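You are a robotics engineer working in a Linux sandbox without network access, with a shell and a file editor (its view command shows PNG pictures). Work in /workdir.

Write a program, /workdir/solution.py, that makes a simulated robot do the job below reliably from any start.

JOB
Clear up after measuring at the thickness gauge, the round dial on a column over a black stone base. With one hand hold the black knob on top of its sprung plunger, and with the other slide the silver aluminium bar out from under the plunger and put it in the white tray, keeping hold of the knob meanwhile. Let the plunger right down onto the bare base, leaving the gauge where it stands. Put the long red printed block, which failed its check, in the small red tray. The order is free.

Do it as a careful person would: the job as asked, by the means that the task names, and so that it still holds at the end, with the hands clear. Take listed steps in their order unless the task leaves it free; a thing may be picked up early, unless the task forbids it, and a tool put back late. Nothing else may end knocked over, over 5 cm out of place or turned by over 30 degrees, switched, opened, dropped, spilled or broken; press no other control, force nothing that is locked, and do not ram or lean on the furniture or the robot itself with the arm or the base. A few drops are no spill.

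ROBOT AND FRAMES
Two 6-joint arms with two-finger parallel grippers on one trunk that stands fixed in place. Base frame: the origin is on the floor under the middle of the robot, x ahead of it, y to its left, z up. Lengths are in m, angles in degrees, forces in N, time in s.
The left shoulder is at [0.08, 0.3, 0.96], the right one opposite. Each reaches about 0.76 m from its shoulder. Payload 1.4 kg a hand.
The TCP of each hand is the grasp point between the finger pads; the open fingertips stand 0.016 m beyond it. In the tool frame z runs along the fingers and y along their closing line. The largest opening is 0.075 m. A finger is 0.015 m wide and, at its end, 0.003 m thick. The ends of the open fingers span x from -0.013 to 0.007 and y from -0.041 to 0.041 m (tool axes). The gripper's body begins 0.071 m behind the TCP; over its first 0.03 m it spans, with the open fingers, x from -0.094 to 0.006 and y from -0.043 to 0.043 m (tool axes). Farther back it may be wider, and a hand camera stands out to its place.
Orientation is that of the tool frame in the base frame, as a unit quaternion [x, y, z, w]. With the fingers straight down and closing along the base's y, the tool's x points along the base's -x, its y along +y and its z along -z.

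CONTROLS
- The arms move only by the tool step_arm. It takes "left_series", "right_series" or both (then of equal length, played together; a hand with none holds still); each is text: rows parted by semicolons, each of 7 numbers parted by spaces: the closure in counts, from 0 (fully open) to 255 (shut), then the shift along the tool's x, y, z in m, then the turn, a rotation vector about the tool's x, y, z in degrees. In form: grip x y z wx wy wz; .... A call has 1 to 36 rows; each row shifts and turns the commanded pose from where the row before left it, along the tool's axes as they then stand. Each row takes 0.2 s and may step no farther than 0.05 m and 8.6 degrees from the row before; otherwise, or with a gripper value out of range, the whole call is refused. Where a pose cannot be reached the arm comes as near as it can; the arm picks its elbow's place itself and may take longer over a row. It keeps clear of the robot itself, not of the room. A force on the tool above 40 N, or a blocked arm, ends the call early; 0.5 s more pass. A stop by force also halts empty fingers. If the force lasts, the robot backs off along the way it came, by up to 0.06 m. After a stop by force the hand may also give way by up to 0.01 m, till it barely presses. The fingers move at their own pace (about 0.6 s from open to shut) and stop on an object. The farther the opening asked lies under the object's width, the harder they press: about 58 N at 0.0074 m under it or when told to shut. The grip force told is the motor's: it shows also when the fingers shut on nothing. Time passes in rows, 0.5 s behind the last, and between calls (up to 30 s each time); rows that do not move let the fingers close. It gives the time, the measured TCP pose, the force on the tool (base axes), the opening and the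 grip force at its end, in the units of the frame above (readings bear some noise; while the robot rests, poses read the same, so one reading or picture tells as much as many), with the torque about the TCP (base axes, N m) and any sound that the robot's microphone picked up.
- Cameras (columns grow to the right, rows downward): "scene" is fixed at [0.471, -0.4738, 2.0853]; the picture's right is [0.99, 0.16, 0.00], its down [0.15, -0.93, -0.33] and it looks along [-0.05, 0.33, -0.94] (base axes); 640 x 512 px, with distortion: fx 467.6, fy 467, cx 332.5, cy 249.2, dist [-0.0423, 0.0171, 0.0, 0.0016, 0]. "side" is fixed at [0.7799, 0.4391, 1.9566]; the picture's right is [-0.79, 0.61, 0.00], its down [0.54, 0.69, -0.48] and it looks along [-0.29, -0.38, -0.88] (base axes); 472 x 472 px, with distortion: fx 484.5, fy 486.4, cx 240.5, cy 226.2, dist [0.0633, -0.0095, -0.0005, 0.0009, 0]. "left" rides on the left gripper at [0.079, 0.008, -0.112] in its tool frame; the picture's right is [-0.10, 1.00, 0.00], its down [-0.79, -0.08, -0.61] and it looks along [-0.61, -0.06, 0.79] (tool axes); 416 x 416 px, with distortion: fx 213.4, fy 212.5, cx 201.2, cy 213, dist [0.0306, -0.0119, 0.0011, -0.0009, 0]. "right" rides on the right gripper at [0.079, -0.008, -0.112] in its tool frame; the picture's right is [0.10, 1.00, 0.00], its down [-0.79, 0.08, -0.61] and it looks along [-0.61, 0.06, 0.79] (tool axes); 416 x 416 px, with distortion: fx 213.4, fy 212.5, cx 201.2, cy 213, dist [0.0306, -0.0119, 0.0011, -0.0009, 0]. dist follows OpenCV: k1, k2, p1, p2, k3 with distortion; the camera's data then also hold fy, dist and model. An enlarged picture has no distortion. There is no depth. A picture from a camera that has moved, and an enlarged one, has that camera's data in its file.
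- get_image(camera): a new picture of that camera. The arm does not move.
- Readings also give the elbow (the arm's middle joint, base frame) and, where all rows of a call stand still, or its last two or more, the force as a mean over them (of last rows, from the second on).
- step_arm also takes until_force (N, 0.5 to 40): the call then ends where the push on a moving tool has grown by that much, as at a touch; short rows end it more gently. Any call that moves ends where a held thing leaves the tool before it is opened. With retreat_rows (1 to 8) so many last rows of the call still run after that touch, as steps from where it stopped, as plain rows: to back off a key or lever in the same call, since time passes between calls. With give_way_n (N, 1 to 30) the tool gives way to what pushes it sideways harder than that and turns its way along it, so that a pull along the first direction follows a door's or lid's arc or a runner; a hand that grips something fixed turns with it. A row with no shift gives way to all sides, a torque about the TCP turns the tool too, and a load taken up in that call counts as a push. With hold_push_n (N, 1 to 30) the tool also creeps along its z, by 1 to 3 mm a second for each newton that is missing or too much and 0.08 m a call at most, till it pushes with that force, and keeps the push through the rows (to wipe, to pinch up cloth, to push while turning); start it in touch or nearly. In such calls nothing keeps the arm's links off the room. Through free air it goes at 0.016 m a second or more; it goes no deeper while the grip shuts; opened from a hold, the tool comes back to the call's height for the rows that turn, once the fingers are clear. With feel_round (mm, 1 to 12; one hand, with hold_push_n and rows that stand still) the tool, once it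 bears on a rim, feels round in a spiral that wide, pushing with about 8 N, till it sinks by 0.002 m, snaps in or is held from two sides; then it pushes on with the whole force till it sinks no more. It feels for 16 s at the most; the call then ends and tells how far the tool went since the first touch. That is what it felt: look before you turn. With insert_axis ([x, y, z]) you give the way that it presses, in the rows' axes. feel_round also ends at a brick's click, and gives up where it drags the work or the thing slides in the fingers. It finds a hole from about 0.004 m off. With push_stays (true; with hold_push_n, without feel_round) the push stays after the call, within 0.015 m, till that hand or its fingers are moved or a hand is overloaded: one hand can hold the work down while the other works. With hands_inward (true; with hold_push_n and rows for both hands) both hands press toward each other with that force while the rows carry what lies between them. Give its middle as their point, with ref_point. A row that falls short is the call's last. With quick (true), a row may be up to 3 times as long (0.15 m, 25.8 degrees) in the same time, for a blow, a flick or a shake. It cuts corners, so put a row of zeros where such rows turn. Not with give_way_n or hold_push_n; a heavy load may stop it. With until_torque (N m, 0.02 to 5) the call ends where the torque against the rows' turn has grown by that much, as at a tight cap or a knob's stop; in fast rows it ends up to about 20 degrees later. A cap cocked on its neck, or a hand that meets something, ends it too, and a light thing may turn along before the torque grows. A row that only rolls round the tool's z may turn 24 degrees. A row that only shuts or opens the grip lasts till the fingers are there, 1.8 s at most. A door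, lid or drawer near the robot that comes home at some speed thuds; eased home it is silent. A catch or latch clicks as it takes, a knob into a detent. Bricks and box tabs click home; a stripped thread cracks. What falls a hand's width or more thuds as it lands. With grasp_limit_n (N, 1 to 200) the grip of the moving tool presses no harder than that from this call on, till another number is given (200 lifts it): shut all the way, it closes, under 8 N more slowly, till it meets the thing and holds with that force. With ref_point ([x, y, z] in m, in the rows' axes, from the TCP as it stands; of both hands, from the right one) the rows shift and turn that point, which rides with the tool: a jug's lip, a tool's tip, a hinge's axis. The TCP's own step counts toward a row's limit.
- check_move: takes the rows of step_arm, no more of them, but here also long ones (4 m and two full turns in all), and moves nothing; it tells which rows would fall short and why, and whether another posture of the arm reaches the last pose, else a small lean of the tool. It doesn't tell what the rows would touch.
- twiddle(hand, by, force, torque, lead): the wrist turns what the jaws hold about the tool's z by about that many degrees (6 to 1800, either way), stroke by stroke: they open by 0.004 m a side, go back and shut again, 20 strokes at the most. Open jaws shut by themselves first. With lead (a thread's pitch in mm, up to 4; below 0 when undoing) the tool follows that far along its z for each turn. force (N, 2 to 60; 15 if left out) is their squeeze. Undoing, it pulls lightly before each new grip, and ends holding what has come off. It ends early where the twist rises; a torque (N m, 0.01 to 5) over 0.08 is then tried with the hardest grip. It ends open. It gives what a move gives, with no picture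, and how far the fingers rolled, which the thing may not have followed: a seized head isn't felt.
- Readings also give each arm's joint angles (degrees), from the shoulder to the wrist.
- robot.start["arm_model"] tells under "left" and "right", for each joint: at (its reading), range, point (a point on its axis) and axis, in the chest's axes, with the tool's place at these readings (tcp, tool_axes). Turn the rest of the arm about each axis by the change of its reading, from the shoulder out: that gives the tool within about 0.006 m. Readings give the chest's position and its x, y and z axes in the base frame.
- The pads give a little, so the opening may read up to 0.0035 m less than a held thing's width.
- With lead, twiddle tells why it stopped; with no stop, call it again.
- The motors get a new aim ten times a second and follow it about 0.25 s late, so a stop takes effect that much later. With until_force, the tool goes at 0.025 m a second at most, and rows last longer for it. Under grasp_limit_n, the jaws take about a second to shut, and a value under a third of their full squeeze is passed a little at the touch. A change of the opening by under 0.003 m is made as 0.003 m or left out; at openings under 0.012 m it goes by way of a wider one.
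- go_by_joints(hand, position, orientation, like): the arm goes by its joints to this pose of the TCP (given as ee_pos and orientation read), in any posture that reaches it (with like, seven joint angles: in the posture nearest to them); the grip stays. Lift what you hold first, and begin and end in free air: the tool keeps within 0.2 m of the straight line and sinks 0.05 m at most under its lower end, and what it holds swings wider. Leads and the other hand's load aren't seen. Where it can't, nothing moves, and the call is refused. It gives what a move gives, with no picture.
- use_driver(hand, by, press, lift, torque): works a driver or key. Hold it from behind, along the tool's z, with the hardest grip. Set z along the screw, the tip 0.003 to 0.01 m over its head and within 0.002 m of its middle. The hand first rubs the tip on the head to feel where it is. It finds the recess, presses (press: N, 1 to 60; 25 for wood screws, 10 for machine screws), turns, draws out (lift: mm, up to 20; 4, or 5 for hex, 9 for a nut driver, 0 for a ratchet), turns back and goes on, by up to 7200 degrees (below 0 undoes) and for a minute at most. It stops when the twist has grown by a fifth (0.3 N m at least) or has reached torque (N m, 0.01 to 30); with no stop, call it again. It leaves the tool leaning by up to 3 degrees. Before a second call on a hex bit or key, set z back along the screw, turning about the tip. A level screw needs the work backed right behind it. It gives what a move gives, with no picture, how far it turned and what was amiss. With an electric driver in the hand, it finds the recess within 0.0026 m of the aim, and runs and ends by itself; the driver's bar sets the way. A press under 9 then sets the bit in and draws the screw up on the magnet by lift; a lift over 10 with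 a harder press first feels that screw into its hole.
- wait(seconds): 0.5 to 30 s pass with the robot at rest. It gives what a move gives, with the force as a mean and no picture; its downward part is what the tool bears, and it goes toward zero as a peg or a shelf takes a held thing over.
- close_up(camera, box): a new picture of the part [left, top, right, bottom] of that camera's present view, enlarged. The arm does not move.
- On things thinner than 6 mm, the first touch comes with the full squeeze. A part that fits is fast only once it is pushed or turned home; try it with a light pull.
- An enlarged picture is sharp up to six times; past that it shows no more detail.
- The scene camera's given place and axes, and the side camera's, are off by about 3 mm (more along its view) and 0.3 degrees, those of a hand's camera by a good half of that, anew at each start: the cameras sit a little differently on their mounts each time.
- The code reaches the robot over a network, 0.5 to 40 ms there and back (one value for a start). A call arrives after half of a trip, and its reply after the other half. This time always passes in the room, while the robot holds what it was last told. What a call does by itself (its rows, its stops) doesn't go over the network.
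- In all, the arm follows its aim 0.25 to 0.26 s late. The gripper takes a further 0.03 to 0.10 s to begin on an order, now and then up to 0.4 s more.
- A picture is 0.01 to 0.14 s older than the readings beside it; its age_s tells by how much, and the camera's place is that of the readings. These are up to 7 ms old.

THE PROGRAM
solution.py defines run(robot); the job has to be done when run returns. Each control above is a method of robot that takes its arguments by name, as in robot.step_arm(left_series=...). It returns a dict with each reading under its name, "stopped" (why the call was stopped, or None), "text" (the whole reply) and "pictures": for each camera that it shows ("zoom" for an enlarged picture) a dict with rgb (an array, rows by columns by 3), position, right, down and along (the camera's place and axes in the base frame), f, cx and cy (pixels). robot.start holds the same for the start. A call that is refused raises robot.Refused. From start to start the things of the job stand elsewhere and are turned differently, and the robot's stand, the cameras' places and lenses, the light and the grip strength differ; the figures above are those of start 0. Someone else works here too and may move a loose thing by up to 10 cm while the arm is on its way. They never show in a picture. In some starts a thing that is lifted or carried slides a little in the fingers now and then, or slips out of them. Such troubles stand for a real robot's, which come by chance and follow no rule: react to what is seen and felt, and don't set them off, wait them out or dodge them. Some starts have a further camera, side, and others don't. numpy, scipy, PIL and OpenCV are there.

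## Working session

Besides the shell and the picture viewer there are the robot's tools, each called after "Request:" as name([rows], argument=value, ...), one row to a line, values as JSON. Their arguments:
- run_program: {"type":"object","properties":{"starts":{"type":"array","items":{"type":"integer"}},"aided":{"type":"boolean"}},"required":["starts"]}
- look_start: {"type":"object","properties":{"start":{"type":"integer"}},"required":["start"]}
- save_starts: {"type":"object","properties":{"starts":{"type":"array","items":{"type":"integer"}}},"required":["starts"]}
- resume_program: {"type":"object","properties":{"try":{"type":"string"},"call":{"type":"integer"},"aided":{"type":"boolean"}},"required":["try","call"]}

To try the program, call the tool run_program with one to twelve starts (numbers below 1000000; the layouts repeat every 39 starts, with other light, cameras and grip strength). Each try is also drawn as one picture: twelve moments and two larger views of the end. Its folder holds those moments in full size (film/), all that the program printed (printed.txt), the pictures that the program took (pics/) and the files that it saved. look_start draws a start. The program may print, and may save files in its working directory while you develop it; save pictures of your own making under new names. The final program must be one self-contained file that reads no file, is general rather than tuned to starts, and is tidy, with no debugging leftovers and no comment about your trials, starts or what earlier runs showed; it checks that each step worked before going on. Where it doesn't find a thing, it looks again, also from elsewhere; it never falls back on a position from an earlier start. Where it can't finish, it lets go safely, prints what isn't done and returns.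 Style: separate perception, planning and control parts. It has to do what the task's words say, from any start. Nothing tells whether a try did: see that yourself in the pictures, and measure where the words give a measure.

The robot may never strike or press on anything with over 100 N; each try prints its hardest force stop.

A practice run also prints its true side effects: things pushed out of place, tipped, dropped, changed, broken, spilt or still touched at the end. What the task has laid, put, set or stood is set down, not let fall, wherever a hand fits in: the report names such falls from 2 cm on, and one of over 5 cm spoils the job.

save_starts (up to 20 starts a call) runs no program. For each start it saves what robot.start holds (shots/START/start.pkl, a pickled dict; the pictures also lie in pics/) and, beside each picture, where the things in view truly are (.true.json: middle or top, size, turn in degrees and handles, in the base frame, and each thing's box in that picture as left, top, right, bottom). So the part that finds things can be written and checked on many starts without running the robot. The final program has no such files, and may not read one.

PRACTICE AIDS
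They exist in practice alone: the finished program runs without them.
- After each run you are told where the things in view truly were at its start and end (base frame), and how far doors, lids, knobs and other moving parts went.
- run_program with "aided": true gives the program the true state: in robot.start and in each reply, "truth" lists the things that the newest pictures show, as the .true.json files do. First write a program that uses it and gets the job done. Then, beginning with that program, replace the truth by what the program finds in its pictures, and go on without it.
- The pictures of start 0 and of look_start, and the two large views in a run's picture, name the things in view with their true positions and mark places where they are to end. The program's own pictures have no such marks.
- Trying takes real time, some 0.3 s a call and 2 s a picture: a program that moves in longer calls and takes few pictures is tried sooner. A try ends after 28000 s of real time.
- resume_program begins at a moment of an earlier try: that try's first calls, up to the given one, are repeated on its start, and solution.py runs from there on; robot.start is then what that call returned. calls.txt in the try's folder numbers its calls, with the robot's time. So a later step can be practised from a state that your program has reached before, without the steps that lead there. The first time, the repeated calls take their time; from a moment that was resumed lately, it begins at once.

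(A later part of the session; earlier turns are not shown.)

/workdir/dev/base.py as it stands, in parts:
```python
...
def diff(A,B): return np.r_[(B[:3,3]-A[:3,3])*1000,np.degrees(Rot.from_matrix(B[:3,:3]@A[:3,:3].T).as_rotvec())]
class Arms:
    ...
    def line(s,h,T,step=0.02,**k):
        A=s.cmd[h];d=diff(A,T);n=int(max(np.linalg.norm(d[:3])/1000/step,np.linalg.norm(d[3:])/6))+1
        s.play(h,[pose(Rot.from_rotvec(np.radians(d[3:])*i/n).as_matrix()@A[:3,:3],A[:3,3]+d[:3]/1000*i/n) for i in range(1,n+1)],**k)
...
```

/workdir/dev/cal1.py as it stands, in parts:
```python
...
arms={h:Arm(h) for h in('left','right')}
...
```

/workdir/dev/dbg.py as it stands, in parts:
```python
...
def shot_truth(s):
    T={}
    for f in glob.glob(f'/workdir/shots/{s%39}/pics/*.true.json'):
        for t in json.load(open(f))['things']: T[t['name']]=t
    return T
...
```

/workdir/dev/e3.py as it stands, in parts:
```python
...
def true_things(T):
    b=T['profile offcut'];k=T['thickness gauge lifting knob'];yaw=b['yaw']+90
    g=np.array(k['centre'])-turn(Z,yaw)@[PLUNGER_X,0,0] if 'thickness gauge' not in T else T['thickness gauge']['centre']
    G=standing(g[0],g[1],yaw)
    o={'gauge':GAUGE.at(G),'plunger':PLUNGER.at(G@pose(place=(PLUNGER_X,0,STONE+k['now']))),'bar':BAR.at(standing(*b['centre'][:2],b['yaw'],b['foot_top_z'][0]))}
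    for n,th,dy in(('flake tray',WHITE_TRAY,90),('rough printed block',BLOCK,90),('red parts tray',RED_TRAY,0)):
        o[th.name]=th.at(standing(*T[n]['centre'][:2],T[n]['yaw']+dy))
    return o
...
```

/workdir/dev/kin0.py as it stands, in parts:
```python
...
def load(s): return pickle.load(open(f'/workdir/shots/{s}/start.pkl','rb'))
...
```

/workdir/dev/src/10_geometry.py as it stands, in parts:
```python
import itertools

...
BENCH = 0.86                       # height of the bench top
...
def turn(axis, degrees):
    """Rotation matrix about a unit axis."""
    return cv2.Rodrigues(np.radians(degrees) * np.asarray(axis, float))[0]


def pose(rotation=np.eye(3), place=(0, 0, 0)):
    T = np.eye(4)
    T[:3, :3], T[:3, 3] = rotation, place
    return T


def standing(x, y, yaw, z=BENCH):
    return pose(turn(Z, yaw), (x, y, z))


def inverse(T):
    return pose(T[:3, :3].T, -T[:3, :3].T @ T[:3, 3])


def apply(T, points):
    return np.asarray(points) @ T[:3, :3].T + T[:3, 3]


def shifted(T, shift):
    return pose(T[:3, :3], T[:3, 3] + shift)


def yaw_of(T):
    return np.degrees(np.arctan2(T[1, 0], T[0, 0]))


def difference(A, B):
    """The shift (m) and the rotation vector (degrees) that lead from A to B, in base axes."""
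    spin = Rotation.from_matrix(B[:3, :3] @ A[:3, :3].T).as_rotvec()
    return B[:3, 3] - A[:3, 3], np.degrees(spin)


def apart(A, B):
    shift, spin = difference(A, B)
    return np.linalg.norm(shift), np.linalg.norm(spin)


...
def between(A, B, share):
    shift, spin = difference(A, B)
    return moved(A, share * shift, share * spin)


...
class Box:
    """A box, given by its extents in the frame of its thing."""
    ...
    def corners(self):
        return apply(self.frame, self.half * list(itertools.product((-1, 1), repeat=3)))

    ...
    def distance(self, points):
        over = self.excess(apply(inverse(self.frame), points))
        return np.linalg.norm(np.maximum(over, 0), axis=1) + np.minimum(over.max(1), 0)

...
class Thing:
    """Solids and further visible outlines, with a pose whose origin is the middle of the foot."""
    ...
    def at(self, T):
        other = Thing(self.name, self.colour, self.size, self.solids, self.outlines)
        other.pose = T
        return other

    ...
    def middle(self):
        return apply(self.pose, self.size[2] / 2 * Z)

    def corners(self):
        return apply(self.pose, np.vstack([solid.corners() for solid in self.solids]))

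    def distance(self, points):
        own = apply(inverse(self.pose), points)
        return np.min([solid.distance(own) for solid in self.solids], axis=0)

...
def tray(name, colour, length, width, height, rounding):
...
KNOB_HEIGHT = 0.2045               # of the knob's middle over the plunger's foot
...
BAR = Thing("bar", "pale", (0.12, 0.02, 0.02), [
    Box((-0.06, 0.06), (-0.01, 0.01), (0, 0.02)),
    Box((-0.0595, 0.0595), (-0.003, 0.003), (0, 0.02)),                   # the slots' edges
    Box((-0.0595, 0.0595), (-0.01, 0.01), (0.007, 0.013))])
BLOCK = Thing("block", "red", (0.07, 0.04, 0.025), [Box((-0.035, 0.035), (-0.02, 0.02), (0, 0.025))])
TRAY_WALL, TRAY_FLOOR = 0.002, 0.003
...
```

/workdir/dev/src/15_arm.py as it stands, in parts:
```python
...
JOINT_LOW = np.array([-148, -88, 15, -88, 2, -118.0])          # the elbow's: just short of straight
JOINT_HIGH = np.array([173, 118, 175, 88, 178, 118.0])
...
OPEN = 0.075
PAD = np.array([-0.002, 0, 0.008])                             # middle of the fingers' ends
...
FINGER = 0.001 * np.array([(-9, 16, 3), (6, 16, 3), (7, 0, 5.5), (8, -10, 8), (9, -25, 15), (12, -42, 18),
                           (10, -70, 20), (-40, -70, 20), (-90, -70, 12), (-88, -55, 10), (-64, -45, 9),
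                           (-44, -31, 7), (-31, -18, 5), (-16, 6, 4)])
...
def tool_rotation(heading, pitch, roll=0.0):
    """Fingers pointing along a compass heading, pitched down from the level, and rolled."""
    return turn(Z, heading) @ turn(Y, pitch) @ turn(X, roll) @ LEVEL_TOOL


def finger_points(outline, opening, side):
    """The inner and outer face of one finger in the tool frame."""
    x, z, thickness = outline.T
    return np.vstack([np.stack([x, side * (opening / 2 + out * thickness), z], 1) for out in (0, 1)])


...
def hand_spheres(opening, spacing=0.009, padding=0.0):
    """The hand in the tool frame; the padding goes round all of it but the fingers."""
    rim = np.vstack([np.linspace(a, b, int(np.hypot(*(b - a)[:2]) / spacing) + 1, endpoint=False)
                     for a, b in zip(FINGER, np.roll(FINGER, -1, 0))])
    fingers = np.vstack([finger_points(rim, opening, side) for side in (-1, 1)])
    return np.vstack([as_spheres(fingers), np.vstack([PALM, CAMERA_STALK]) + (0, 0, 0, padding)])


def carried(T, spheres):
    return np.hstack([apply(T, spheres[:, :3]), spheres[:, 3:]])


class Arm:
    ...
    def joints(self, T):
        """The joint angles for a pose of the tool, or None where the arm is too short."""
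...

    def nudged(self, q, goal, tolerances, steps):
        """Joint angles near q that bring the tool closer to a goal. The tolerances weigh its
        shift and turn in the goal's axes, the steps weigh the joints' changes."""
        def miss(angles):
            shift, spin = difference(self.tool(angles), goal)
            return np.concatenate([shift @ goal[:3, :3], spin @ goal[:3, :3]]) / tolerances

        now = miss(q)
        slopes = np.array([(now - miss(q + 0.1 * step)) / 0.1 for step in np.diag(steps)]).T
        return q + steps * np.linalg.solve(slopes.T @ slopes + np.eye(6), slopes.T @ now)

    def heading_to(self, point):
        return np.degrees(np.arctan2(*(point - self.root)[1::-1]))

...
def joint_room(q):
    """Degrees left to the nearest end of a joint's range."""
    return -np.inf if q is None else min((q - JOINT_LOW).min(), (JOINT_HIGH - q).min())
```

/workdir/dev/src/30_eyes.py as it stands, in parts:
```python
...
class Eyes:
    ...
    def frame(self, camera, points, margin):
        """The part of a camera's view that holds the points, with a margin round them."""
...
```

```bash
cd /workdir/dev; export OMP_NUM_THREADS=1 OPENBLAS_NUM_THREADS=1
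python - <<'E'
s=open('src/15_arm.py').read()
a=s.index("    def nudged(");b=s.index("    def heading_to")
s=s[:a]+'''    def nudged(self, q, goal, weights, steps):
        """Joint angles near q that bring the tool closer to a goal. The weights rate what it
        misses the goal by, the steps are changes of the joints that count as much."""
        def miss(angles):
            return weights @ np.concatenate(difference(self.tool(angles), goal))

        now = miss(q)
        slopes = np.array([(now - miss(q + 0.1 * step)) / 0.1 for step in np.diag(steps)]).T
        return q + steps * np.linalg.solve(slopes.T @ slopes + np.eye(6), slopes.T @ now)

'''+s[b:]
s=s.replace('''def finger_points(''','''def heading_and_pitch(T):
    """Of a tool whose fingers close along a level line."""
    ahead = np.cross(T[:3, 1], Z)
    return np.degrees([np.arctan2(ahead[1], ahead[0]), np.arctan2(-T[2, 2], T[:3, 2] @ ahead)])


def finger_points(''',1)
open('src/15_arm.py','w').write(s)
E
cat > src/40_paths.py <<'E'
# ======================================================================================
# Planning: free space and paths
# ======================================================================================

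REST = np.array([0, -15, 110, 55, 90, 0.0])
# The gauge stands at the bench's front edge. In its frame: the strip that is worked on, and
# behind it the room that is left to small parts and to machines.
WORK_STRIP = (-0.08, 0.21)
BACK_OF_BENCH = Thing("back of the bench", None, (3, 3, 0), [
    Box((WORK_STRIP[1], 1), (-1.2, 1.2), (0, 0.045)), Box((0.32, 1), (-1.2, 1.2), (0, 0.5))])


class Space:
    """What an arm has to keep clear of: the bench, things, and the other arm."""

    def __init__(self, things, other=None):
        self.things = things
        self.other = None if other is None else other[other[:, 3] > 0]

    def gaps(self, spheres):
        centres, radii = spheres[:, :3], spheres[:, 3]
        gaps = centres[:, 2] - BENCH
        for thing in self.things:
            near = np.linalg.norm(centres - thing.middle, axis=1) < np.linalg.norm(thing.size) / 2 + 0.1
            if near.any():
                gaps[near] = np.minimum(gaps[near], thing.distance(centres[near]))
        if self.other is not None:
            spans = np.linalg.norm(centres[:, None] - self.other[:, :3], axis=2) - self.other[:, 3]
            gaps = np.minimum(gaps, spans.min(1))
        return gaps - radii

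    def clearance(self, arm, q, hand):
        """The least distance of the arm from anything, its own upper links included."""
        spheres = arm.spheres(q, hand)
        own, links = spheres[:len(hand)], spheres[len(hand):len(hand) + 11]
        spans = np.linalg.norm(own[:, None, :3] - links[:, :3], axis=2) - links[:, 3] - own[:, 3:]
        return min(self.gaps(np.vstack([own, spheres[len(hand) + 3:]])).min(), spans.min() + 0.03)


def passable(arm, ends, hand, space, margin):
    """A test for the postures on a way: they keep the margin, or less where they are near an
    end that itself lies closer to things."""
    gaps = [(arm.tool(q), space.clearance(arm, q, hand)) for q in ends]

    def allowed(q):
        if joint_room(q) < min(1.5, *map(joint_room, ends)):
            return False
        T = arm.tool(q)
        least = min(margin, *(0.7 * gap - 0.001 + 0.12 * apart(T, end)[0] for end, gap in gaps))
        return space.clearance(arm, q, hand) >= least

    return allowed


def find_path(arm, start, goal, hand, space, margin=0.03):
    """Corner points of a free path in joint space, or None."""
    allowed = passable(arm, (start, goal), hand, space, margin)

    def free(a, b):
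        count = int(np.abs((b - a) * (1, 1, 1, 0.6, 0.5, 0.3)).max() / 1.5) + 2
        shares = np.linspace(0, 1, count + 1)[1:-1]
        return all(allowed(a + (b - a) * share) for share in shares[np.argsort(np.abs(shares - 0.5))])

    def length(*corners):
        return sum(np.linalg.norm((b - a) * (1, 1, 1, 0.5, 0.4, 0.25)) for a, b in zip(corners, corners[1:]))

    if free(start, goal):
        return [start, goal]
    random = np.random.default_rng(0)
    vias = [REST]
    for _ in range(400):
        share = np.clip(random.uniform(-0.3, 1.3), 0, 1)
        scatter = random.standard_normal(6) * (15, 20, 20, 20, 15, 15) * random.random()
        vias.append(np.clip(start + (goal - start) * share + scatter, JOINT_LOW + 4, JOINT_HIGH - 4))
    first, last = [], []
    for via in sorted(filter(allowed, vias), key=lambda via: length(start, via, goal))[:120]:
        onward, back = free(via, goal), free(start, via)
        if onward and back:
            return [start, via, goal]
        first += [via] * back
        last += [via] * onward
    for a, b in sorted(itertools.product(first, last), key=lambda pair: length(start, *pair, goal))[:80]:
        if free(a, b):
            return [start, a, b, goal]
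    return None


def low_path(arm, start, goal, hand, space, margin=0.012):
    """A path on which the TCP goes straight, arching no higher than it has to, or None."""
    allowed = passable(arm, (start, goal), hand, space, margin)
    a, b = arm.tool(start)[:3, 3], arm.tool(goal)[:3, 3]
    shares = np.linspace(0, 1, int(np.abs(goal - start).max() / 2) + 8)[1:-1]
    for arch in (0, 0.01, 0.02, 0.035, 0.06):
        path = [arm.joints(pose(arm.tool(start + (goal - start) * share)[:3, :3],
                                a + (b - a) * share + arch * np.sin(np.pi * share) ** 0.6 * Z)) for share in shares]
        if all(map(allowed, path)):
            return [start, *path, goal]
    return None


def straight_path(arm, start, goal):
    """A path on which the tool goes straight to a pose, or None."""
    first = arm.tool(start)
    path = [arm.joints(between(first, goal, share)) for share in np.linspace(0, 1, 9)[1:]]
    return [start, *path] if min(map(joint_room, path)) > min(0, joint_room(start) - 1) else None


def eased(arm, path, pace):
    """Postures along a path, at most pace (m) apart at the tool, starting and ending softly."""
    fine = np.vstack([np.linspace(a, b, int(np.abs(b - a).max() / 3) + 1, endpoint=False)
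                      for a, b in zip(path, path[1:])] + [path[-1]])
    poses = [arm.tool(q) for q in fine]
    spans = np.array(list(itertools.starmap(apart, zip(poses, poses[1:])))) / (pace, 170 * pace)
    spans = np.maximum(spans.max(1), np.abs(np.diff(fine, axis=0)).max(1) / (250 * pace))
    effort = np.concatenate([[0], np.cumsum(spans + 1e-6)])
    for count in itertools.count(1):
        speed = np.minimum(np.minimum(np.arange(count) + 1, count - np.arange(count)) / 3, 1)
        if speed.sum() >= effort[-1]:
            marks = np.cumsum(speed) / speed.sum() * effort[-1]
            return np.array([np.interp(marks, effort, angles) for angles in fine.T]).T


E
cat > src/45_plans.py <<'E'
# ======================================================================================
# Planning: where to look from, how to take hold and how to set down
# ======================================================================================

HOVER = 0.009                      # of fingers or load over what they are about to go down beside
GRIP_DEPTH = 0.013                 # of the fingertips under a thing's top
KNOB_LIFT = 0.012
LET_GO = 0.005                     # how much wider than a thing the fingers open inside a tray

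Grasp = collections.namedtuple("Grasp", "tool width opening")     # tool: in the thing's frame


def strain(q):
    """Cost of a posture; it grows toward the ends of the joints' ranges."""
    if joint_room(q) < 2.5:
        return np.inf
    return ((6 / np.minimum(q - JOINT_LOW, JOINT_HIGH - q)) ** 2).sum()


def strain_over(arm, T, shift):
    """The greater strain of a pose and of that pose shifted."""
    return max(strain(arm.joints(T)), strain(arm.joints(shifted(T, shift))))


def crowding(gap, least=0.002):
    return (0.004 / gap) ** 2 if gap > least else np.inf


def cheapest(options, extra):
    """The best of (cost, option) pairs and its whole cost; extra(option) is the part of the
    cost that is slow to work out."""
    best, least = None, np.inf
    for cost, option in sorted(options, key=lambda pair: pair[0]):
        if cost >= least:
            break
        cost += extra(option)
        if cost < least:
            best, least = option, cost
    return best, least


def pinch(rotation, place, tips):
    """The tool with its pads over a place and its lowest fingertip at the given height."""
    lowest = (finger_points(FINGER[:2], 0, 1) @ rotation[2]).min()
    return pose(rotation, (*(place - rotation[:2] @ PAD), tips - lowest))


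def viewpoint(arm, point, heading, pitch, space):
    """A posture with the fingers pointing at a point from a safe distance, about as given."""
    straight = (arm.heading_to(point) - heading + 180) % 360 - 180
    options = []
    for back, share, steepness in itertools.product((0.08, 0.1, 0.13, 0.16, 0.2), np.linspace(0, 1, 6), (0, -10, 10, -20)):
        rotation = tool_rotation(heading + share * straight, pitch + share * (50 - pitch) + steepness)
        q = arm.joints(pose(rotation, point - back * rotation[:, 2]))
        options.append((strain(q) + 20 * back + share + abs(steepness) / 30, q))
    hand = hand_spheres(OPEN)
    return cheapest(options, lambda q: crowding(space.clearance(arm, q, hand), 0.035))[0]


def grasps(thing):
    """Ways to pinch a lying thing from above, across its width or across its length."""
    for heading, pitch in itertools.product((0, 90, 180, 270), range(34, 125, 5)):
        width = thing.size[1 if heading % 180 == 0 else 0]
        if width < OPEN:
            tool = pinch(tool_rotation(heading, pitch), np.zeros(2), thing.size[2] - GRIP_DEPTH)
            for opening in sorted({min(width + room, OPEN) for room in (0.012, 0.026)}):
                yield Grasp(tool, width, opening)


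def rated_grasps(arm, thing, among):
    return [(strain_over(arm, thing.pose @ grasp.tool, 0.03 * Z) + 0.008 / (grasp.opening - grasp.width), grasp)
            for grasp in among]


def grasp_crowding(arm, thing, grasp, space):
    hand = hand_spheres(grasp.opening, 0.005, 0.004)
    return crowding(space.clearance(arm, arm.joints(thing.pose @ grasp.tool), hand))


def beds(kind, tray):
    """The ways in which a thing lies in the middle of a tray with play all round: (yaw, play)."""
    yaws = np.arange(0, 360, 3)
    plays = np.array([(tray.size[:2] / 2 - TRAY_WALL - np.abs(turn(Z, yaw)[:2, :2]) @ kind.size[:2] / 2).min()
                      for yaw in yaws])
    return [(yaw, play) for yaw, play in zip(yaws, plays) if play > 0.62 * plays.max()]


def placement(arm, load, width, tray, space, near=None):
    """The tool's pose for letting go of its load as low in a tray as the fingers can follow,
    and its cost. The load's pose is that in the tool frame."""
    floor, rim = tray.pose[2, 3] + TRAY_FLOOR, tray.pose[2, 3] + tray.size[2]
    options = []
    for yaw, play in beds(load, tray):
        level = standing(0, 0, yaw_of(tray.pose) + yaw) @ inverse(load.pose)
        for tilt in (0, 5, -5, 10, 15, 20) if play > 0.005 else (0,):
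            T = pose(turn(level[:3, 1], tilt)) @ level
            tilted = load.at(T @ load.pose)
            T = shifted(T, (*(tray.pose[:2, 3] - tilted.middle[:2]), floor - tilted.corners()[:, 2].min()))
            fall = apply(T, load.middle)[2] - floor - load.size[2] / 2
            cost = strain_over(arm, T, (rim - floor + HOVER) * Z) + fall / 0.008 + (0.003 / play) ** 2
            options.append((cost + (0 if near is None else apart(T, near)[1] / 15), (T, min(play / 3, 0.003))))
    hand = hand_spheres(width + LET_GO, 0.003, 0.005)

    def rise(option):
        spheres = carried(option[0], hand)
        return next((up for up in np.arange(0, 0.017, 0.001)
                     if space.gaps(spheres + (0, 0, up, 0)).min() > option[1]), np.inf)

    best, cost = cheapest(options, lambda option: rise(option) / 0.008)
    return (shifted(best[0], rise(best) * Z) if best else None), cost


def grasp_for_tray(arm, thing, tray, space, near=None):
    """The best grasp that also serves to lay the thing in the tray, or None."""
    def extra(grasp):
        cost = grasp_crowding(arm, thing, grasp, space)
        return cost if cost == np.inf else cost + placement(arm, thing.at(inverse(grasp.tool)), grasp.width, tray, space)[1]

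    return cheapest([(cost + (0 if near is None else apart(thing.pose @ grasp.tool, near)[1] / 15), grasp)
                     for cost, grasp in rated_grasps(arm, thing, grasps(thing))], extra)[0]


def knob_grasp(arm, plunger, space):
    """The tool's pose for holding the knob, in the plunger's frame, and its cost."""
    knob = apply(plunger.pose, KNOB_HEIGHT * Z)
    options = []
    for swing, pitch in itertools.product((0, -15, 15, -30, 30), (15, 5, 25, -5)):
        rotation = tool_rotation(arm.heading_to(knob) + swing, pitch)
        T = pose(rotation, knob - rotation @ (PAD / 2))
        options.append((max(strain_over(arm, T, KNOB_LIFT * Z), strain_over(arm, T, -BAR.size[2] * Z))
                        + abs(swing) / 60 + abs(pitch - 15) / 60, T))
    hand = hand_spheres(OPEN)
    best, cost = cheapest(options, lambda T: crowding(space.clearance(arm, arm.joints(T), hand) / 4))
    return (None if best is None else inverse(plunger.pose) @ best), cost


def end_grasp(arm, bar, space):
    """A grasp of the bar by one of its ends, from along its length, and its cost."""
    width, options = bar.size[1], []
    for end, pitch, inset in itertools.product((-1, 1), range(24, 52, 2), (0.012, 0.016, 0.02)):
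        tool = pinch(tool_rotation(90 + 90 * end, pitch), np.array([end * (bar.size[0] / 2 - inset), 0]), 0.005)
        cost = strain_over(arm, bar.pose @ tool, 0.05 * end * bar.pose[:3, 0])
        options.append((cost + 0.003 / inset, Grasp(tool, width, width + 0.02)))
    hand = hand_spheres(width + 0.02, 0.005)

    def extra(grasp):
        T = bar.pose @ grasp.tool
        over_top = hand[apply(grasp.tool, hand[:, :3])[:, 2] + hand[:, 3] > bar.size[2]]
        gaps = [space.gaps(carried(shifted(T, -way * np.cross(T[:3, 1], Z)), over_top)).min() for way in (0, 0.03, 0.06)]
        return 4 * crowding(min(gaps)) + grasp_crowding(arm, bar, grasp, space) / 10

    return cheapest(options, extra)


E
cat > p1.py <<'E'
from cal1 import *
for s in range(39):
    o=true_things(shot_truth(s));t=time.time();back=BACK_OF_BENCH.at(o['gauge'].pose)
    sp=lambda *n:Space([v for k,v in o.items() if k not in n]+[back])
    R,L=arms['right'],arms['left'];out=f'{s:2d} '
    g=grasp_for_tray(R,o['block'],o['red tray'],sp('block'))
    if g:
        T,c=placement(R,BLOCK.at(inverse(g.tool)),g.width,o['red tray'],sp('block'))
        out+='blk w%2.0f p%3.0f room %2.0f %2.0f fall %2.0f'%(g.width*1000,heading_and_pitch(g.tool)[1],joint_room(R.joints(o['block'].pose@g.tool)),joint_room(R.joints(T)),1000*((T@inverse(g.tool))[2,3]-BENCH-0.003))
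    else: out+='blk NONE'+' '*23
    k,c=knob_grasp(R,o['plunger'],sp('plunger'));out+=' | knob %.1f'%c
    g,c=end_grasp(L,o['bar'],sp('bar'))
    if g:
        out+=' | bar c%.1f p%2.0f x%3.0f room %2.0f'%(c,heading_and_pitch(g.tool)[1],g.tool[0,3]*1000,joint_room(L.joints(o['bar'].pose@g.tool)))
        tl=shifted(g.tool,-0.032*np.sign(g.tool[0,3])*X);ld=BAR.at(inverse(tl))
        T,c=placement(L,ld,0.02,o['white tray'],sp('bar'))
        out+=' NO PLACE' if T is None else ' p%2.0f room %2.0f fall %2.0f'%(heading_and_pitch(T)[1],joint_room(L.joints(T)),1000*(ld.at(T@ld.pose).middle[2]-BENCH-0.013))
    else: out+=' | bar NONE'
    print(out,'%.1fs'%(time.time()-t))
E
sed -i 's/^import itertools/import collections\nimport itertools/' src/10_geometry.py; python p1.py
```

```text
 0 blk w40 p 54 room 17 29 fall 12 | knob 0.1 | bar c0.4 p30 x-48 room 32 p35 room 45 fall  7 0.9s
 1 blk w70 p 39 room 61 18 fall 12 | knob 0.1 | bar c0.8 p38 x-56 room 24 p43 room 69 fall  5 0.4s
 2 blk w40 p 39 room 79 44 fall 12 | knob 0.1 | bar c0.8 p38 x-52 room 40 p43 room 58 fall  5 0.6s
 3 blk w70 p 44 room 50 17 fall 12 | knob 0.1 | bar c0.8 p40 x-55 room 41 p45 room 63 fall  5 0.4s
 4 blk NONE                        | knob 0.1 | bar NONE 0.0s
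 5 blk w70 p 69 room 37 18 fall 12 | knob 0.1 | bar c0.9 p40 x-55 room 28 p45 room 65 fall  5 0.5s
 6 blk w40 p 39 room 66 36 fall 12 | knob 0.1 | bar c0.9 p40 x-55 room 28 p45 room 53 fall  5 0.7s
 7 blk NONE                        | knob 0.1 | bar NONE 0.0s
 8 blk w40 p 39 room 58 40 fall 12 | knob 0.1 | bar c0.8 p40 x-55 room 35 p45 room 74 fall  5 0.6s
 9 blk w40 p 39 room 41 55 fall 12 | knob 0.1 | bar c0.6 p30 x-56 room 30 p35 room 50 fall  9 0.9s
10 blk w40 p 44 room 46 60 fall 12 | knob 0.1 | bar NONE 0.9s
11 blk w70 p 39 room 64 66 fall 12 | knob 0.1 | bar c0.5 p30 x-48 room 30 p35 room 53 fall  7 0.5s
12 blk w40 p 49 room 12 72 fall 12 | knob 0.1 | bar c0.5 p30 x-48 room 30 p35 room 65 fall  7 0.7s
13 blk w40 p 39 room 67 32 fall 12 | knob 0.1 | bar NONE 0.2s
14 blk w40 p 44 room 75 78 fall 12 | knob 0.1 | bar c0.4 p30 x-48 room 32 p35 room 49 fall  7 0.8s
15 blk w70 p 39 room 58 62 fall 12 | knob 0.1 | bar c0.7 p30 x-48 room 28 p35 room 48 fall  7 0.5s
16 blk w70 p 39 room 44 37 fall 12 | knob 0.1 | bar c1.3 p30 x-48 room 21 p35 room 62 fall  7 0.5s
17 blk NONE                        | knob 0.1 | bar NONE 0.0s
18 blk w40 p 49 room 39 23 fall 12 | knob 0.1 | bar c0.5 p30 x-48 room 30 p35 room 34 fall 10 1.0s
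19 blk NONE                        | knob 0.1 | bar c0.8 p40 x-55 room 41 p45 room 68 fall  5 0.3s
20 blk w40 p 44 room 49 42 fall 12 | knob 0.1 | bar c0.5 p30 x-48 room 30 p35 room 49 fall  7 1.1s
21 blk w40 p 39 room 51 57 fall 12 | knob 0.1 | bar c0.5 p30 x-48 room 30 p35 room 62 fall  7 0.6s
22 blk w40 p 39 room 68 45 fall 12 | knob 0.1 | bar c0.5 p28 x-48 room 28 p38 room 60 fall 10 0.5s
23 blk w40 p 39 room 66 44 fall 12 | knob 0.1 | bar c0.5 p28 x-48 room 28 p38 room 42 fall 10 0.5s
24 blk w40 p 39 room 77 53 fall 12 | knob 0.1 | bar c0.9 p40 x-55 room 22 p45 room 67 fall  5 0.5s
25 blk w40 p 39 room 45 71 fall 12 | knob 0.1 | bar c0.8 p40 x-55 room 35 p45 room 61 fall  5 0.7s
26 blk NONE                        | knob 0.1 | bar c0.8 p40 x-55 room 41 p45 room 61 fall  5 0.3s
27 blk w40 p 39 room 72 20 fall 12 | knob 0.1 | bar c0.9 p40 x-55 room 22 p45 room 78 fall  5 0.3s
28 blk w70 p 39 room 60 78 fall 12 | knob 0.1 | bar c0.4 p30 x-48 room 32 p35 room 65 fall  7 0.6s
29 blk w40 p 39 room 61 78 fall 12 | knob 0.1 | bar c0.6 p30 x-48 room 28 p35 room 74 fall  7 0.8s
30 blk w40 p 39 room 30 48 fall 12 | knob 0.1 | bar NONE 0.6s
31 blk w40 p 49 room 33 66 fall 12 | knob 0.1 | bar c0.8 p40 x-55 room 35 p45 room 64 fall  5 0.8s
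32 blk NONE                        | knob 0.1 | bar NONE 0.1s
33 blk w40 p 39 room 41 44 fall 12 | knob 0.1 | bar c0.5 p30 x-48 room 30 p35 room 74 fall  7 1.0s
34 blk w70 p 39 room 62 68 fall 12 | knob 0.1 | bar c0.4 p30 x-48 room 32 p35 room 45 fall  7 0.6s
35 blk w70 p 39 room 62 75 fall 12 | knob 0.1 | bar c1.8 p38 x-48 room 17 p43 room 55 fall  5 0.6s
36 blk NONE                        | knob 0.1 | bar c1.2 p32 x-48 room 20 p37 room 55 fall  5 0.2s
37 blk w40 p 44 room 63 60 fall 12 | knob 0.1 | bar c0.5 p30 x-48 room 30 p35 room 56 fall  7 1.2s
38 blk NONE                        | knob 0.1 | bar c0.5 p28 x-48 room 30 p38 room 62 fall 10 0.4s
```

```bash
cd /workdir/dev; export OMP_NUM_THREADS=1 OPENBLAS_NUM_THREADS=1
python - <<'E'
s=open('src/45_plans.py').read()
s=s.replace("LET_GO = 0.005 ","LET_GO = 0.007 ")
a=s.index("def rated_grasps");b=s.index("def grasp_crowding")
s=s[:a]+'''def grasp_strain(arm, thing, grasp):
    """Cost of a grasp before crowding; it favours room beside the fingers and a steep hand."""
    return (strain_over(arm, thing.pose @ grasp.tool, 0.03 * Z) + 0.008 / (grasp.opening - grasp.width)
            + ((heading_and_pitch(grasp.tool)[1] - 65) / 45) ** 2)


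'''+s[b:]
a=s.index("def grasp_for_tray");b=s.index("def knob_grasp")
s=s[:a]+'''def stopover(arm, load, tray, space, bench, origin):
    """The tool's pose for setting its load down on the bench, near the origin, so that it can
    be taken anew in a way that serves for the tray; and its cost."""
    suited = [grasp for grasp in grasps(load) if grasp.opening > grasp.width + 0.02
              and placement(arm, load.at(inverse(grasp.tool)), grasp.width, tray, space)[1] < 4]
    if not suited:
        return None, np.inf
    beside, options = apply(inverse(bench), origin)[1], []
    for x, y, yaw in itertools.product(WORK_STRIP[0] + np.array([0.06, 0.09, 0.13]),
                                       beside + np.linspace(-0.2, 0.2, 9), range(0, 360, 15)):
        T = bench @ standing(x, y, yaw, 0)
        options.append((strain_over(arm, T @ inverse(load.pose), 0.03 * Z) + 4 * np.linalg.norm(T[:2, 3] - origin[:2]), T))
    hand = hand_spheres(OPEN, padding=0.004)

    def extra(T):
        if (min(thing.distance(T[None, :3, 3])[0] for thing in space.things) < load.size[0] / 2 + 0.03
                or space.clearance(arm, arm.joints(T @ inverse(load.pose)), hand) < 0.005):
            return np.inf
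        return cheapest([(grasp_strain(arm, load.at(T), grasp), grasp) for grasp in suited],
                        lambda grasp: grasp_crowding(arm, load.at(T), grasp, space))[1]

    best, cost = cheapest(options, extra)
    return (None if best is None else best @ inverse(load.pose)), cost


def choose_grasp(arm, thing, tray, space, bench, near=None):
    """The best grasp that also serves to lay the thing in the tray; failing that, the best one
    that serves for a stopover; or None."""
    options = [(grasp_strain(arm, thing, grasp) + (0 if near is None else apart(thing.pose @ grasp.tool, near)[1] / 15),
                grasp) for grasp in grasps(thing)]
    options = [(cost + grasp_crowding(arm, thing, grasp, space), grasp) for cost, grasp in options if cost < np.inf]
    best, cost = cheapest(options, lambda grasp: placement(arm, thing.at(inverse(grasp.tool)), grasp.width, tray, space)[1])
    if cost < 6:
        return best
    for cost, grasp in sorted(options, key=lambda pair: pair[0])[:3]:
        if cost + stopover(arm, thing.at(inverse(grasp.tool)), tray, space, bench, thing.middle)[1] < np.inf:
            return grasp
    return best


'''+s[b:]
s=s.replace("options.append((cost + 0.003 / inset, Grasp","options.append((cost + 0.003 / inset + ((pitch - 39) / 8) ** 2, Grasp")
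open('src/45_plans.py','w').write(s)
s=open('p1.py').read()
s=s.replace("g=grasp_for_tray(R,o['block'],o['red tray'],sp('block'))","g=choose_grasp(R,o['block'],o['red tray'],sp('block'),o['gauge'].pose)")
s=s.replace("""        out+='blk w""","""        if c>6:
            T,c=stopover(R,BLOCK.at(inverse(g.tool)),o['red tray'],sp('block'),o['gauge'].pose,o['block'].middle);out+='STOP %.1f %s '%(c,np.round(T[:2,3],2))
        out+='c%.1f '%c+'blk w""")
open('p1.py','w').write(s)
E
python p1.py
```

```text
 0 c2.7 blk w40 p 54 room 17 29 fall 12 | knob 0.1 | bar c0.8 p40 x-55 room 41 p45 room 57 fall  5 0.7s
 1 c3.0 blk w70 p 39 room 61 18 fall 12 | knob 0.1 | bar c0.8 p38 x-56 room 24 p43 room 69 fall  5 0.3s
 2 c2.7 blk w40 p 49 room 63 29 fall 12 | knob 0.1 | bar c0.8 p38 x-52 room 40 p43 room 58 fall  5 0.5s
 3 c2.8 blk w70 p 49 room 39 17 fall 12 | knob 0.1 | bar c0.8 p40 x-55 room 41 p45 room 63 fall  5 0.3s
 4 blk NONE                        | knob 0.1 | bar NONE 0.3s
 5 c2.8 blk w70 p 69 room 37 18 fall 12 | knob 0.1 | bar c0.9 p40 x-55 room 28 p45 room 65 fall  5 0.4s
 6 c2.6 blk w40 p 44 room 69 31 fall 12 | knob 0.1 | bar c0.9 p40 x-55 room 28 p45 room 53 fall  5 0.6s
 7 blk NONE                        | knob 0.1 | bar NONE 0.2s
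 8 c2.7 blk w40 p 54 room 68 24 fall 12 | knob 0.1 | bar c0.8 p40 x-55 room 35 p45 room 74 fall  5 0.5s
 9 c2.5 blk w40 p 49 room 32 59 fall 12 | knob 0.1 | bar c0.7 p38 x-56 room 37 p43 room 58 fall  5 0.7s
10 c2.6 blk w40 p 59 room 48 44 fall 12 | knob 0.1 | bar NONE 0.8s
11 c2.5 blk w70 p 54 room 35 57 fall 12 | knob 0.1 | bar c0.7 p38 x-56 room 37 p43 room 60 fall  5 0.3s
12 c2.5 blk w40 p 49 room 12 72 fall 12 | knob 0.1 | bar c0.7 p38 x-56 room 37 p43 room 66 fall  5 0.5s
13 c2.6 blk w40 p 39 room 67 32 fall 12 | knob 0.1 | bar NONE 0.2s
14 c2.5 blk w40 p 59 room 54 50 fall 12 | knob 0.1 | bar c0.8 p40 x-55 room 41 p45 room 60 fall  5 0.6s
15 c2.5 blk w70 p 49 room 35 71 fall 12 | knob 0.1 | bar c0.9 p40 x-55 room 28 p45 room 58 fall  5 0.3s
16 c2.6 blk w70 p 39 room 44 37 fall 12 | knob 0.1 | bar c1.9 p38 x-48 room 17 p43 room 61 fall  5 0.3s
17 blk NONE                        | knob 0.1 | bar NONE 0.0s
18 c2.8 blk w40 p 49 room 39 23 fall 12 | knob 0.1 | bar c0.7 p38 x-56 room 37 p38 room 30 fall 12 0.7s
19 STOP 0.8 [ 0.58 -0.36] c0.8 blk w70 p 54 room 41 40 fall -3 | knob 0.1 | bar c0.8 p40 x-55 room 41 p45 room 68 fall  5 2.7s
20 c2.6 blk w40 p 59 room 41 31 fall 12 | knob 0.1 | bar c0.7 p38 x-56 room 37 p43 room 57 fall  5 1.0s
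21 c2.5 blk w40 p 44 room 39 47 fall 12 | knob 0.1 | bar c0.7 p38 x-56 room 37 p43 room 63 fall  5 0.4s
22 c2.6 blk w40 p 44 room 74 35 fall 12 | knob 0.1 | bar c0.8 p38 x-56 room 24 p43 room 56 fall  5 0.4s
23 c2.6 blk w40 p 44 room 58 30 fall 12 | knob 0.1 | bar c0.8 p38 x-56 room 24 p43 room 31 fall  5 0.4s
24 c2.7 blk w40 p 49 room 64 30 fall 13 | knob 0.1 | bar c1.0 p40 x-55 room 22 p45 room 67 fall  5 0.4s
25 c2.6 blk w40 p 54 room 51 42 fall 12 | knob 0.1 | bar c0.8 p40 x-55 room 35 p45 room 61 fall  5 0.7s
26 STOP 0.6 [ 0.58 -0.23] c0.6 blk w70 p 59 room 50 32 fall -3 | knob 0.1 | bar c0.8 p40 x-55 room 41 p45 room 61 fall  5 2.4s
27 c2.8 blk w40 p 39 room 72 20 fall 12 | knob 0.1 | bar c1.0 p40 x-55 room 22 p45 room 78 fall  5 0.3s
28 c2.6 blk w70 p 59 room 58 39 fall 12 | knob 0.1 | bar c0.8 p40 x-55 room 41 p45 room 65 fall  5 0.4s
29 c2.6 blk w40 p 59 room 45 46 fall 12 | knob 0.1 | bar c0.8 p38 x-56 room 28 p43 room 65 fall  5 0.6s
30 c2.5 blk w40 p 49 room 24 57 fall 12 | knob 0.1 | bar NONE 0.6s
31 c2.6 blk w40 p 59 room 31 45 fall 12 | knob 0.1 | bar c0.8 p40 x-55 room 35 p45 room 64 fall  5 0.8s
32 blk NONE                        | knob 0.1 | bar NONE 0.4s
33 c2.6 blk w40 p 54 room 42 30 fall 12 | knob 0.1 | bar c0.7 p38 x-56 room 37 p43 room 77 fall  5 0.9s
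34 c2.6 blk w70 p 54 room 47 48 fall 12 | knob 0.1 | bar c0.6 p38 x-56 room 40 p43 room 53 fall  5 0.4s
35 c2.6 blk w70 p 59 room 56 39 fall 12 | knob 0.1 | bar c1.8 p38 x-48 room 17 p43 room 55 fall  5 0.6s
36 blk NONE                        | knob 0.1 | bar c1.5 p36 x-48 room 18 p41 room 43 fall  5 0.1s
37 c2.5 blk w40 p 59 room 49 49 fall 12 | knob 0.1 | bar c0.8 p38 x-52 room 37 p43 room 65 fall  5 0.9s
38 blk NONE                        | knob 0.1 | bar c0.7 p38 x-56 room 29 p43 room 59 fall  5 0.2s
```

```bash
cd /workdir/dev; export OMP_NUM_THREADS=1 OPENBLAS_NUM_THREADS=1
cat > r2.py <<'E'
from cal1 import *
R=arms['right'];L=arms['left']
print('max r from root (0.06), z=0.91; rows pitch, cols swing 0..90')
for p in(10,20,28,34,40,50,60,70,80,90):
    row=[]
    for sw in range(0,91,10):
        ok=[r for r in np.arange(0.4,0.85,0.002) if joint_room(R.joints(pose(tool_rotation(sw,p),R.root+(r,0,-0.05))))>2.5]
        row.append('%.3f'%max(ok) if ok else '  -  ')
    print(p,' '.join(row))
for s in (4,7,32,10,30,13,17,36,38,19,26):
    o=true_things(shot_truth(s));out=f'{s}: '
    for n,A in(('block',R),('red tray',R),('white tray',L),('white tray',R),('bar',L)):
        P=o[n].pose[:3,3].copy()
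        if n=='bar': P=apply(o[n].pose,(0,0,0));e=min((apply(o[n].pose,(k*0.06,0,0)) for k in(-1,1)),key=lambda a:np.linalg.norm(a-A.root));P=e
        out+='%s/%s r%.3f sw%4.0f edge %.2f | '%(n,A.side[0],np.hypot(*(P-A.root)[:2]),(yaw_of(o[n].pose)-A.heading_to(P)+90)%180-90,apply(inverse(o['gauge'].pose),P)[0]+0.08)
    K=apply(o['plunger'].pose,KNOB_HEIGHT*Z);print(out,'knob/l %.3f'%np.linalg.norm(K-L.root))
E
python r2.py
```

```text
max r from root (0.06), z=0.91; rows pitch, cols swing 0..90
10 0.762 0.760 0.750 0.736 0.716 0.690 0.658 0.592   -     -  
20 0.740 0.738 0.728 0.714 0.694 0.666 0.628 0.572 0.438   -  
28 0.716 0.714 0.706 0.692 0.672 0.644 0.608 0.562 0.490   -  
34 0.696 0.692 0.684 0.672 0.652 0.628 0.594 0.556 0.500   -  
40 0.672 0.670 0.662 0.650 0.632 0.610 0.582 0.548 0.504 0.424
50 0.630 0.628 0.622 0.612 0.598 0.580 0.560 0.536 0.504 0.456
60 0.584 0.584 0.580 0.572 0.564 0.552 0.538 0.524 0.500 0.472
70 0.540 0.538 0.536 0.534 0.530 0.524 0.516 0.508 0.494 0.480
80 0.496 0.494 0.494 0.494 0.494 0.492 0.492 0.490 0.486 0.482
90 0.442 0.442 0.444 0.446 0.450 0.456 0.462 0.468 0.476 0.484
4: block/r r0.631 sw   9 edge 0.12 | red tray/r r0.696 sw  36 edge 0.12 | white tray/l r0.783 sw -78 edge 0.20 | white tray/r r0.656 sw  54 edge 0.20 | bar/l r0.738 sw -42 edge 0.05 |  knob/l 0.805
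7: block/r r0.673 sw -28 edge 0.22 | red tray/r r0.681 sw  54 edge 0.15 | white tray/l r0.790 sw -52 edge 0.21 | white tray/r r0.601 sw  79 edge 0.21 | bar/l r0.745 sw -36 edge 0.05 |  knob/l 0.817
32: block/r r0.538 sw -30 edge 0.05 | red tray/r r0.718 sw  59 edge 0.15 | white tray/l r0.647 sw  53 edge 0.11 | white tray/r r0.609 sw  -4 edge 0.11 | bar/l r0.738 sw -42 edge 0.05 |  knob/l 0.805
10: block/r r0.364 sw  55 edge 0.07 | red tray/r r0.512 sw  34 edge 0.21 | white tray/l r0.897 sw  22 edge 0.17 | white tray/r r0.716 sw -20 edge 0.17 | bar/l r0.774 sw -86 edge 0.05 |  knob/l 0.794
30: block/r r0.518 sw  68 edge 0.19 | red tray/r r0.410 sw  43 edge 0.11 | white tray/l r0.819 sw  22 edge 0.07 | white tray/r r0.748 sw -23 edge 0.07 | bar/l r0.774 sw  87 edge 0.05 |  knob/l 0.784
13: block/r r0.519 sw  -1 edge 0.07 | red tray/r r0.665 sw   1 edge 0.22 | white tray/l r0.941 sw  16 edge 0.06 | white tray/r r0.769 sw -23 edge 0.06 | bar/l r0.922 sw -90 edge 0.05 |  knob/l 0.934
17: block/r r0.739 sw -38 edge 0.15 | red tray/r r0.690 sw -23 edge 0.04 | white tray/l r0.704 sw  41 edge 0.11 | white tray/r r0.637 sw -12 edge 0.11 | bar/l r0.809 sw -42 edge 0.05 |  knob/l 0.874
36: block/r r0.679 sw -40 edge 0.23 | red tray/r r0.599 sw -64 edge 0.16 | white tray/l r0.629 sw  -8 edge 0.18 | white tray/r r0.950 sw -47 edge 0.18 | bar/l r0.514 sw -73 edge 0.05 |  knob/l 0.559
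38: block/r r0.663 sw  47 edge 0.22 | red tray/r r0.637 sw -14 edge 0.19 | white tray/l r0.605 sw  12 edge 0.17 | white tray/r r0.843 sw -33 edge 0.17 | bar/l r0.552 sw -63 edge 0.05 |  knob/l 0.605
19: block/r r0.588 sw  79 edge 0.20 | red tray/r r0.550 sw   9 edge 0.16 | white tray/l r0.526 sw  13 edge 0.13 | white tray/r r0.748 sw -40 edge 0.13 | bar/l r0.508 sw -61 edge 0.05 |  knob/l 0.566
26: block/r r0.527 sw -68 edge 0.13 | red tray/r r0.569 sw  -6 edge 0.17 | white tray/l r0.459 sw  64 edge 0.07 | white tray/r r0.741 sw  10 edge 0.07 | bar/l r0.508 sw -61 edge 0.05 |  knob/l 0.566
```

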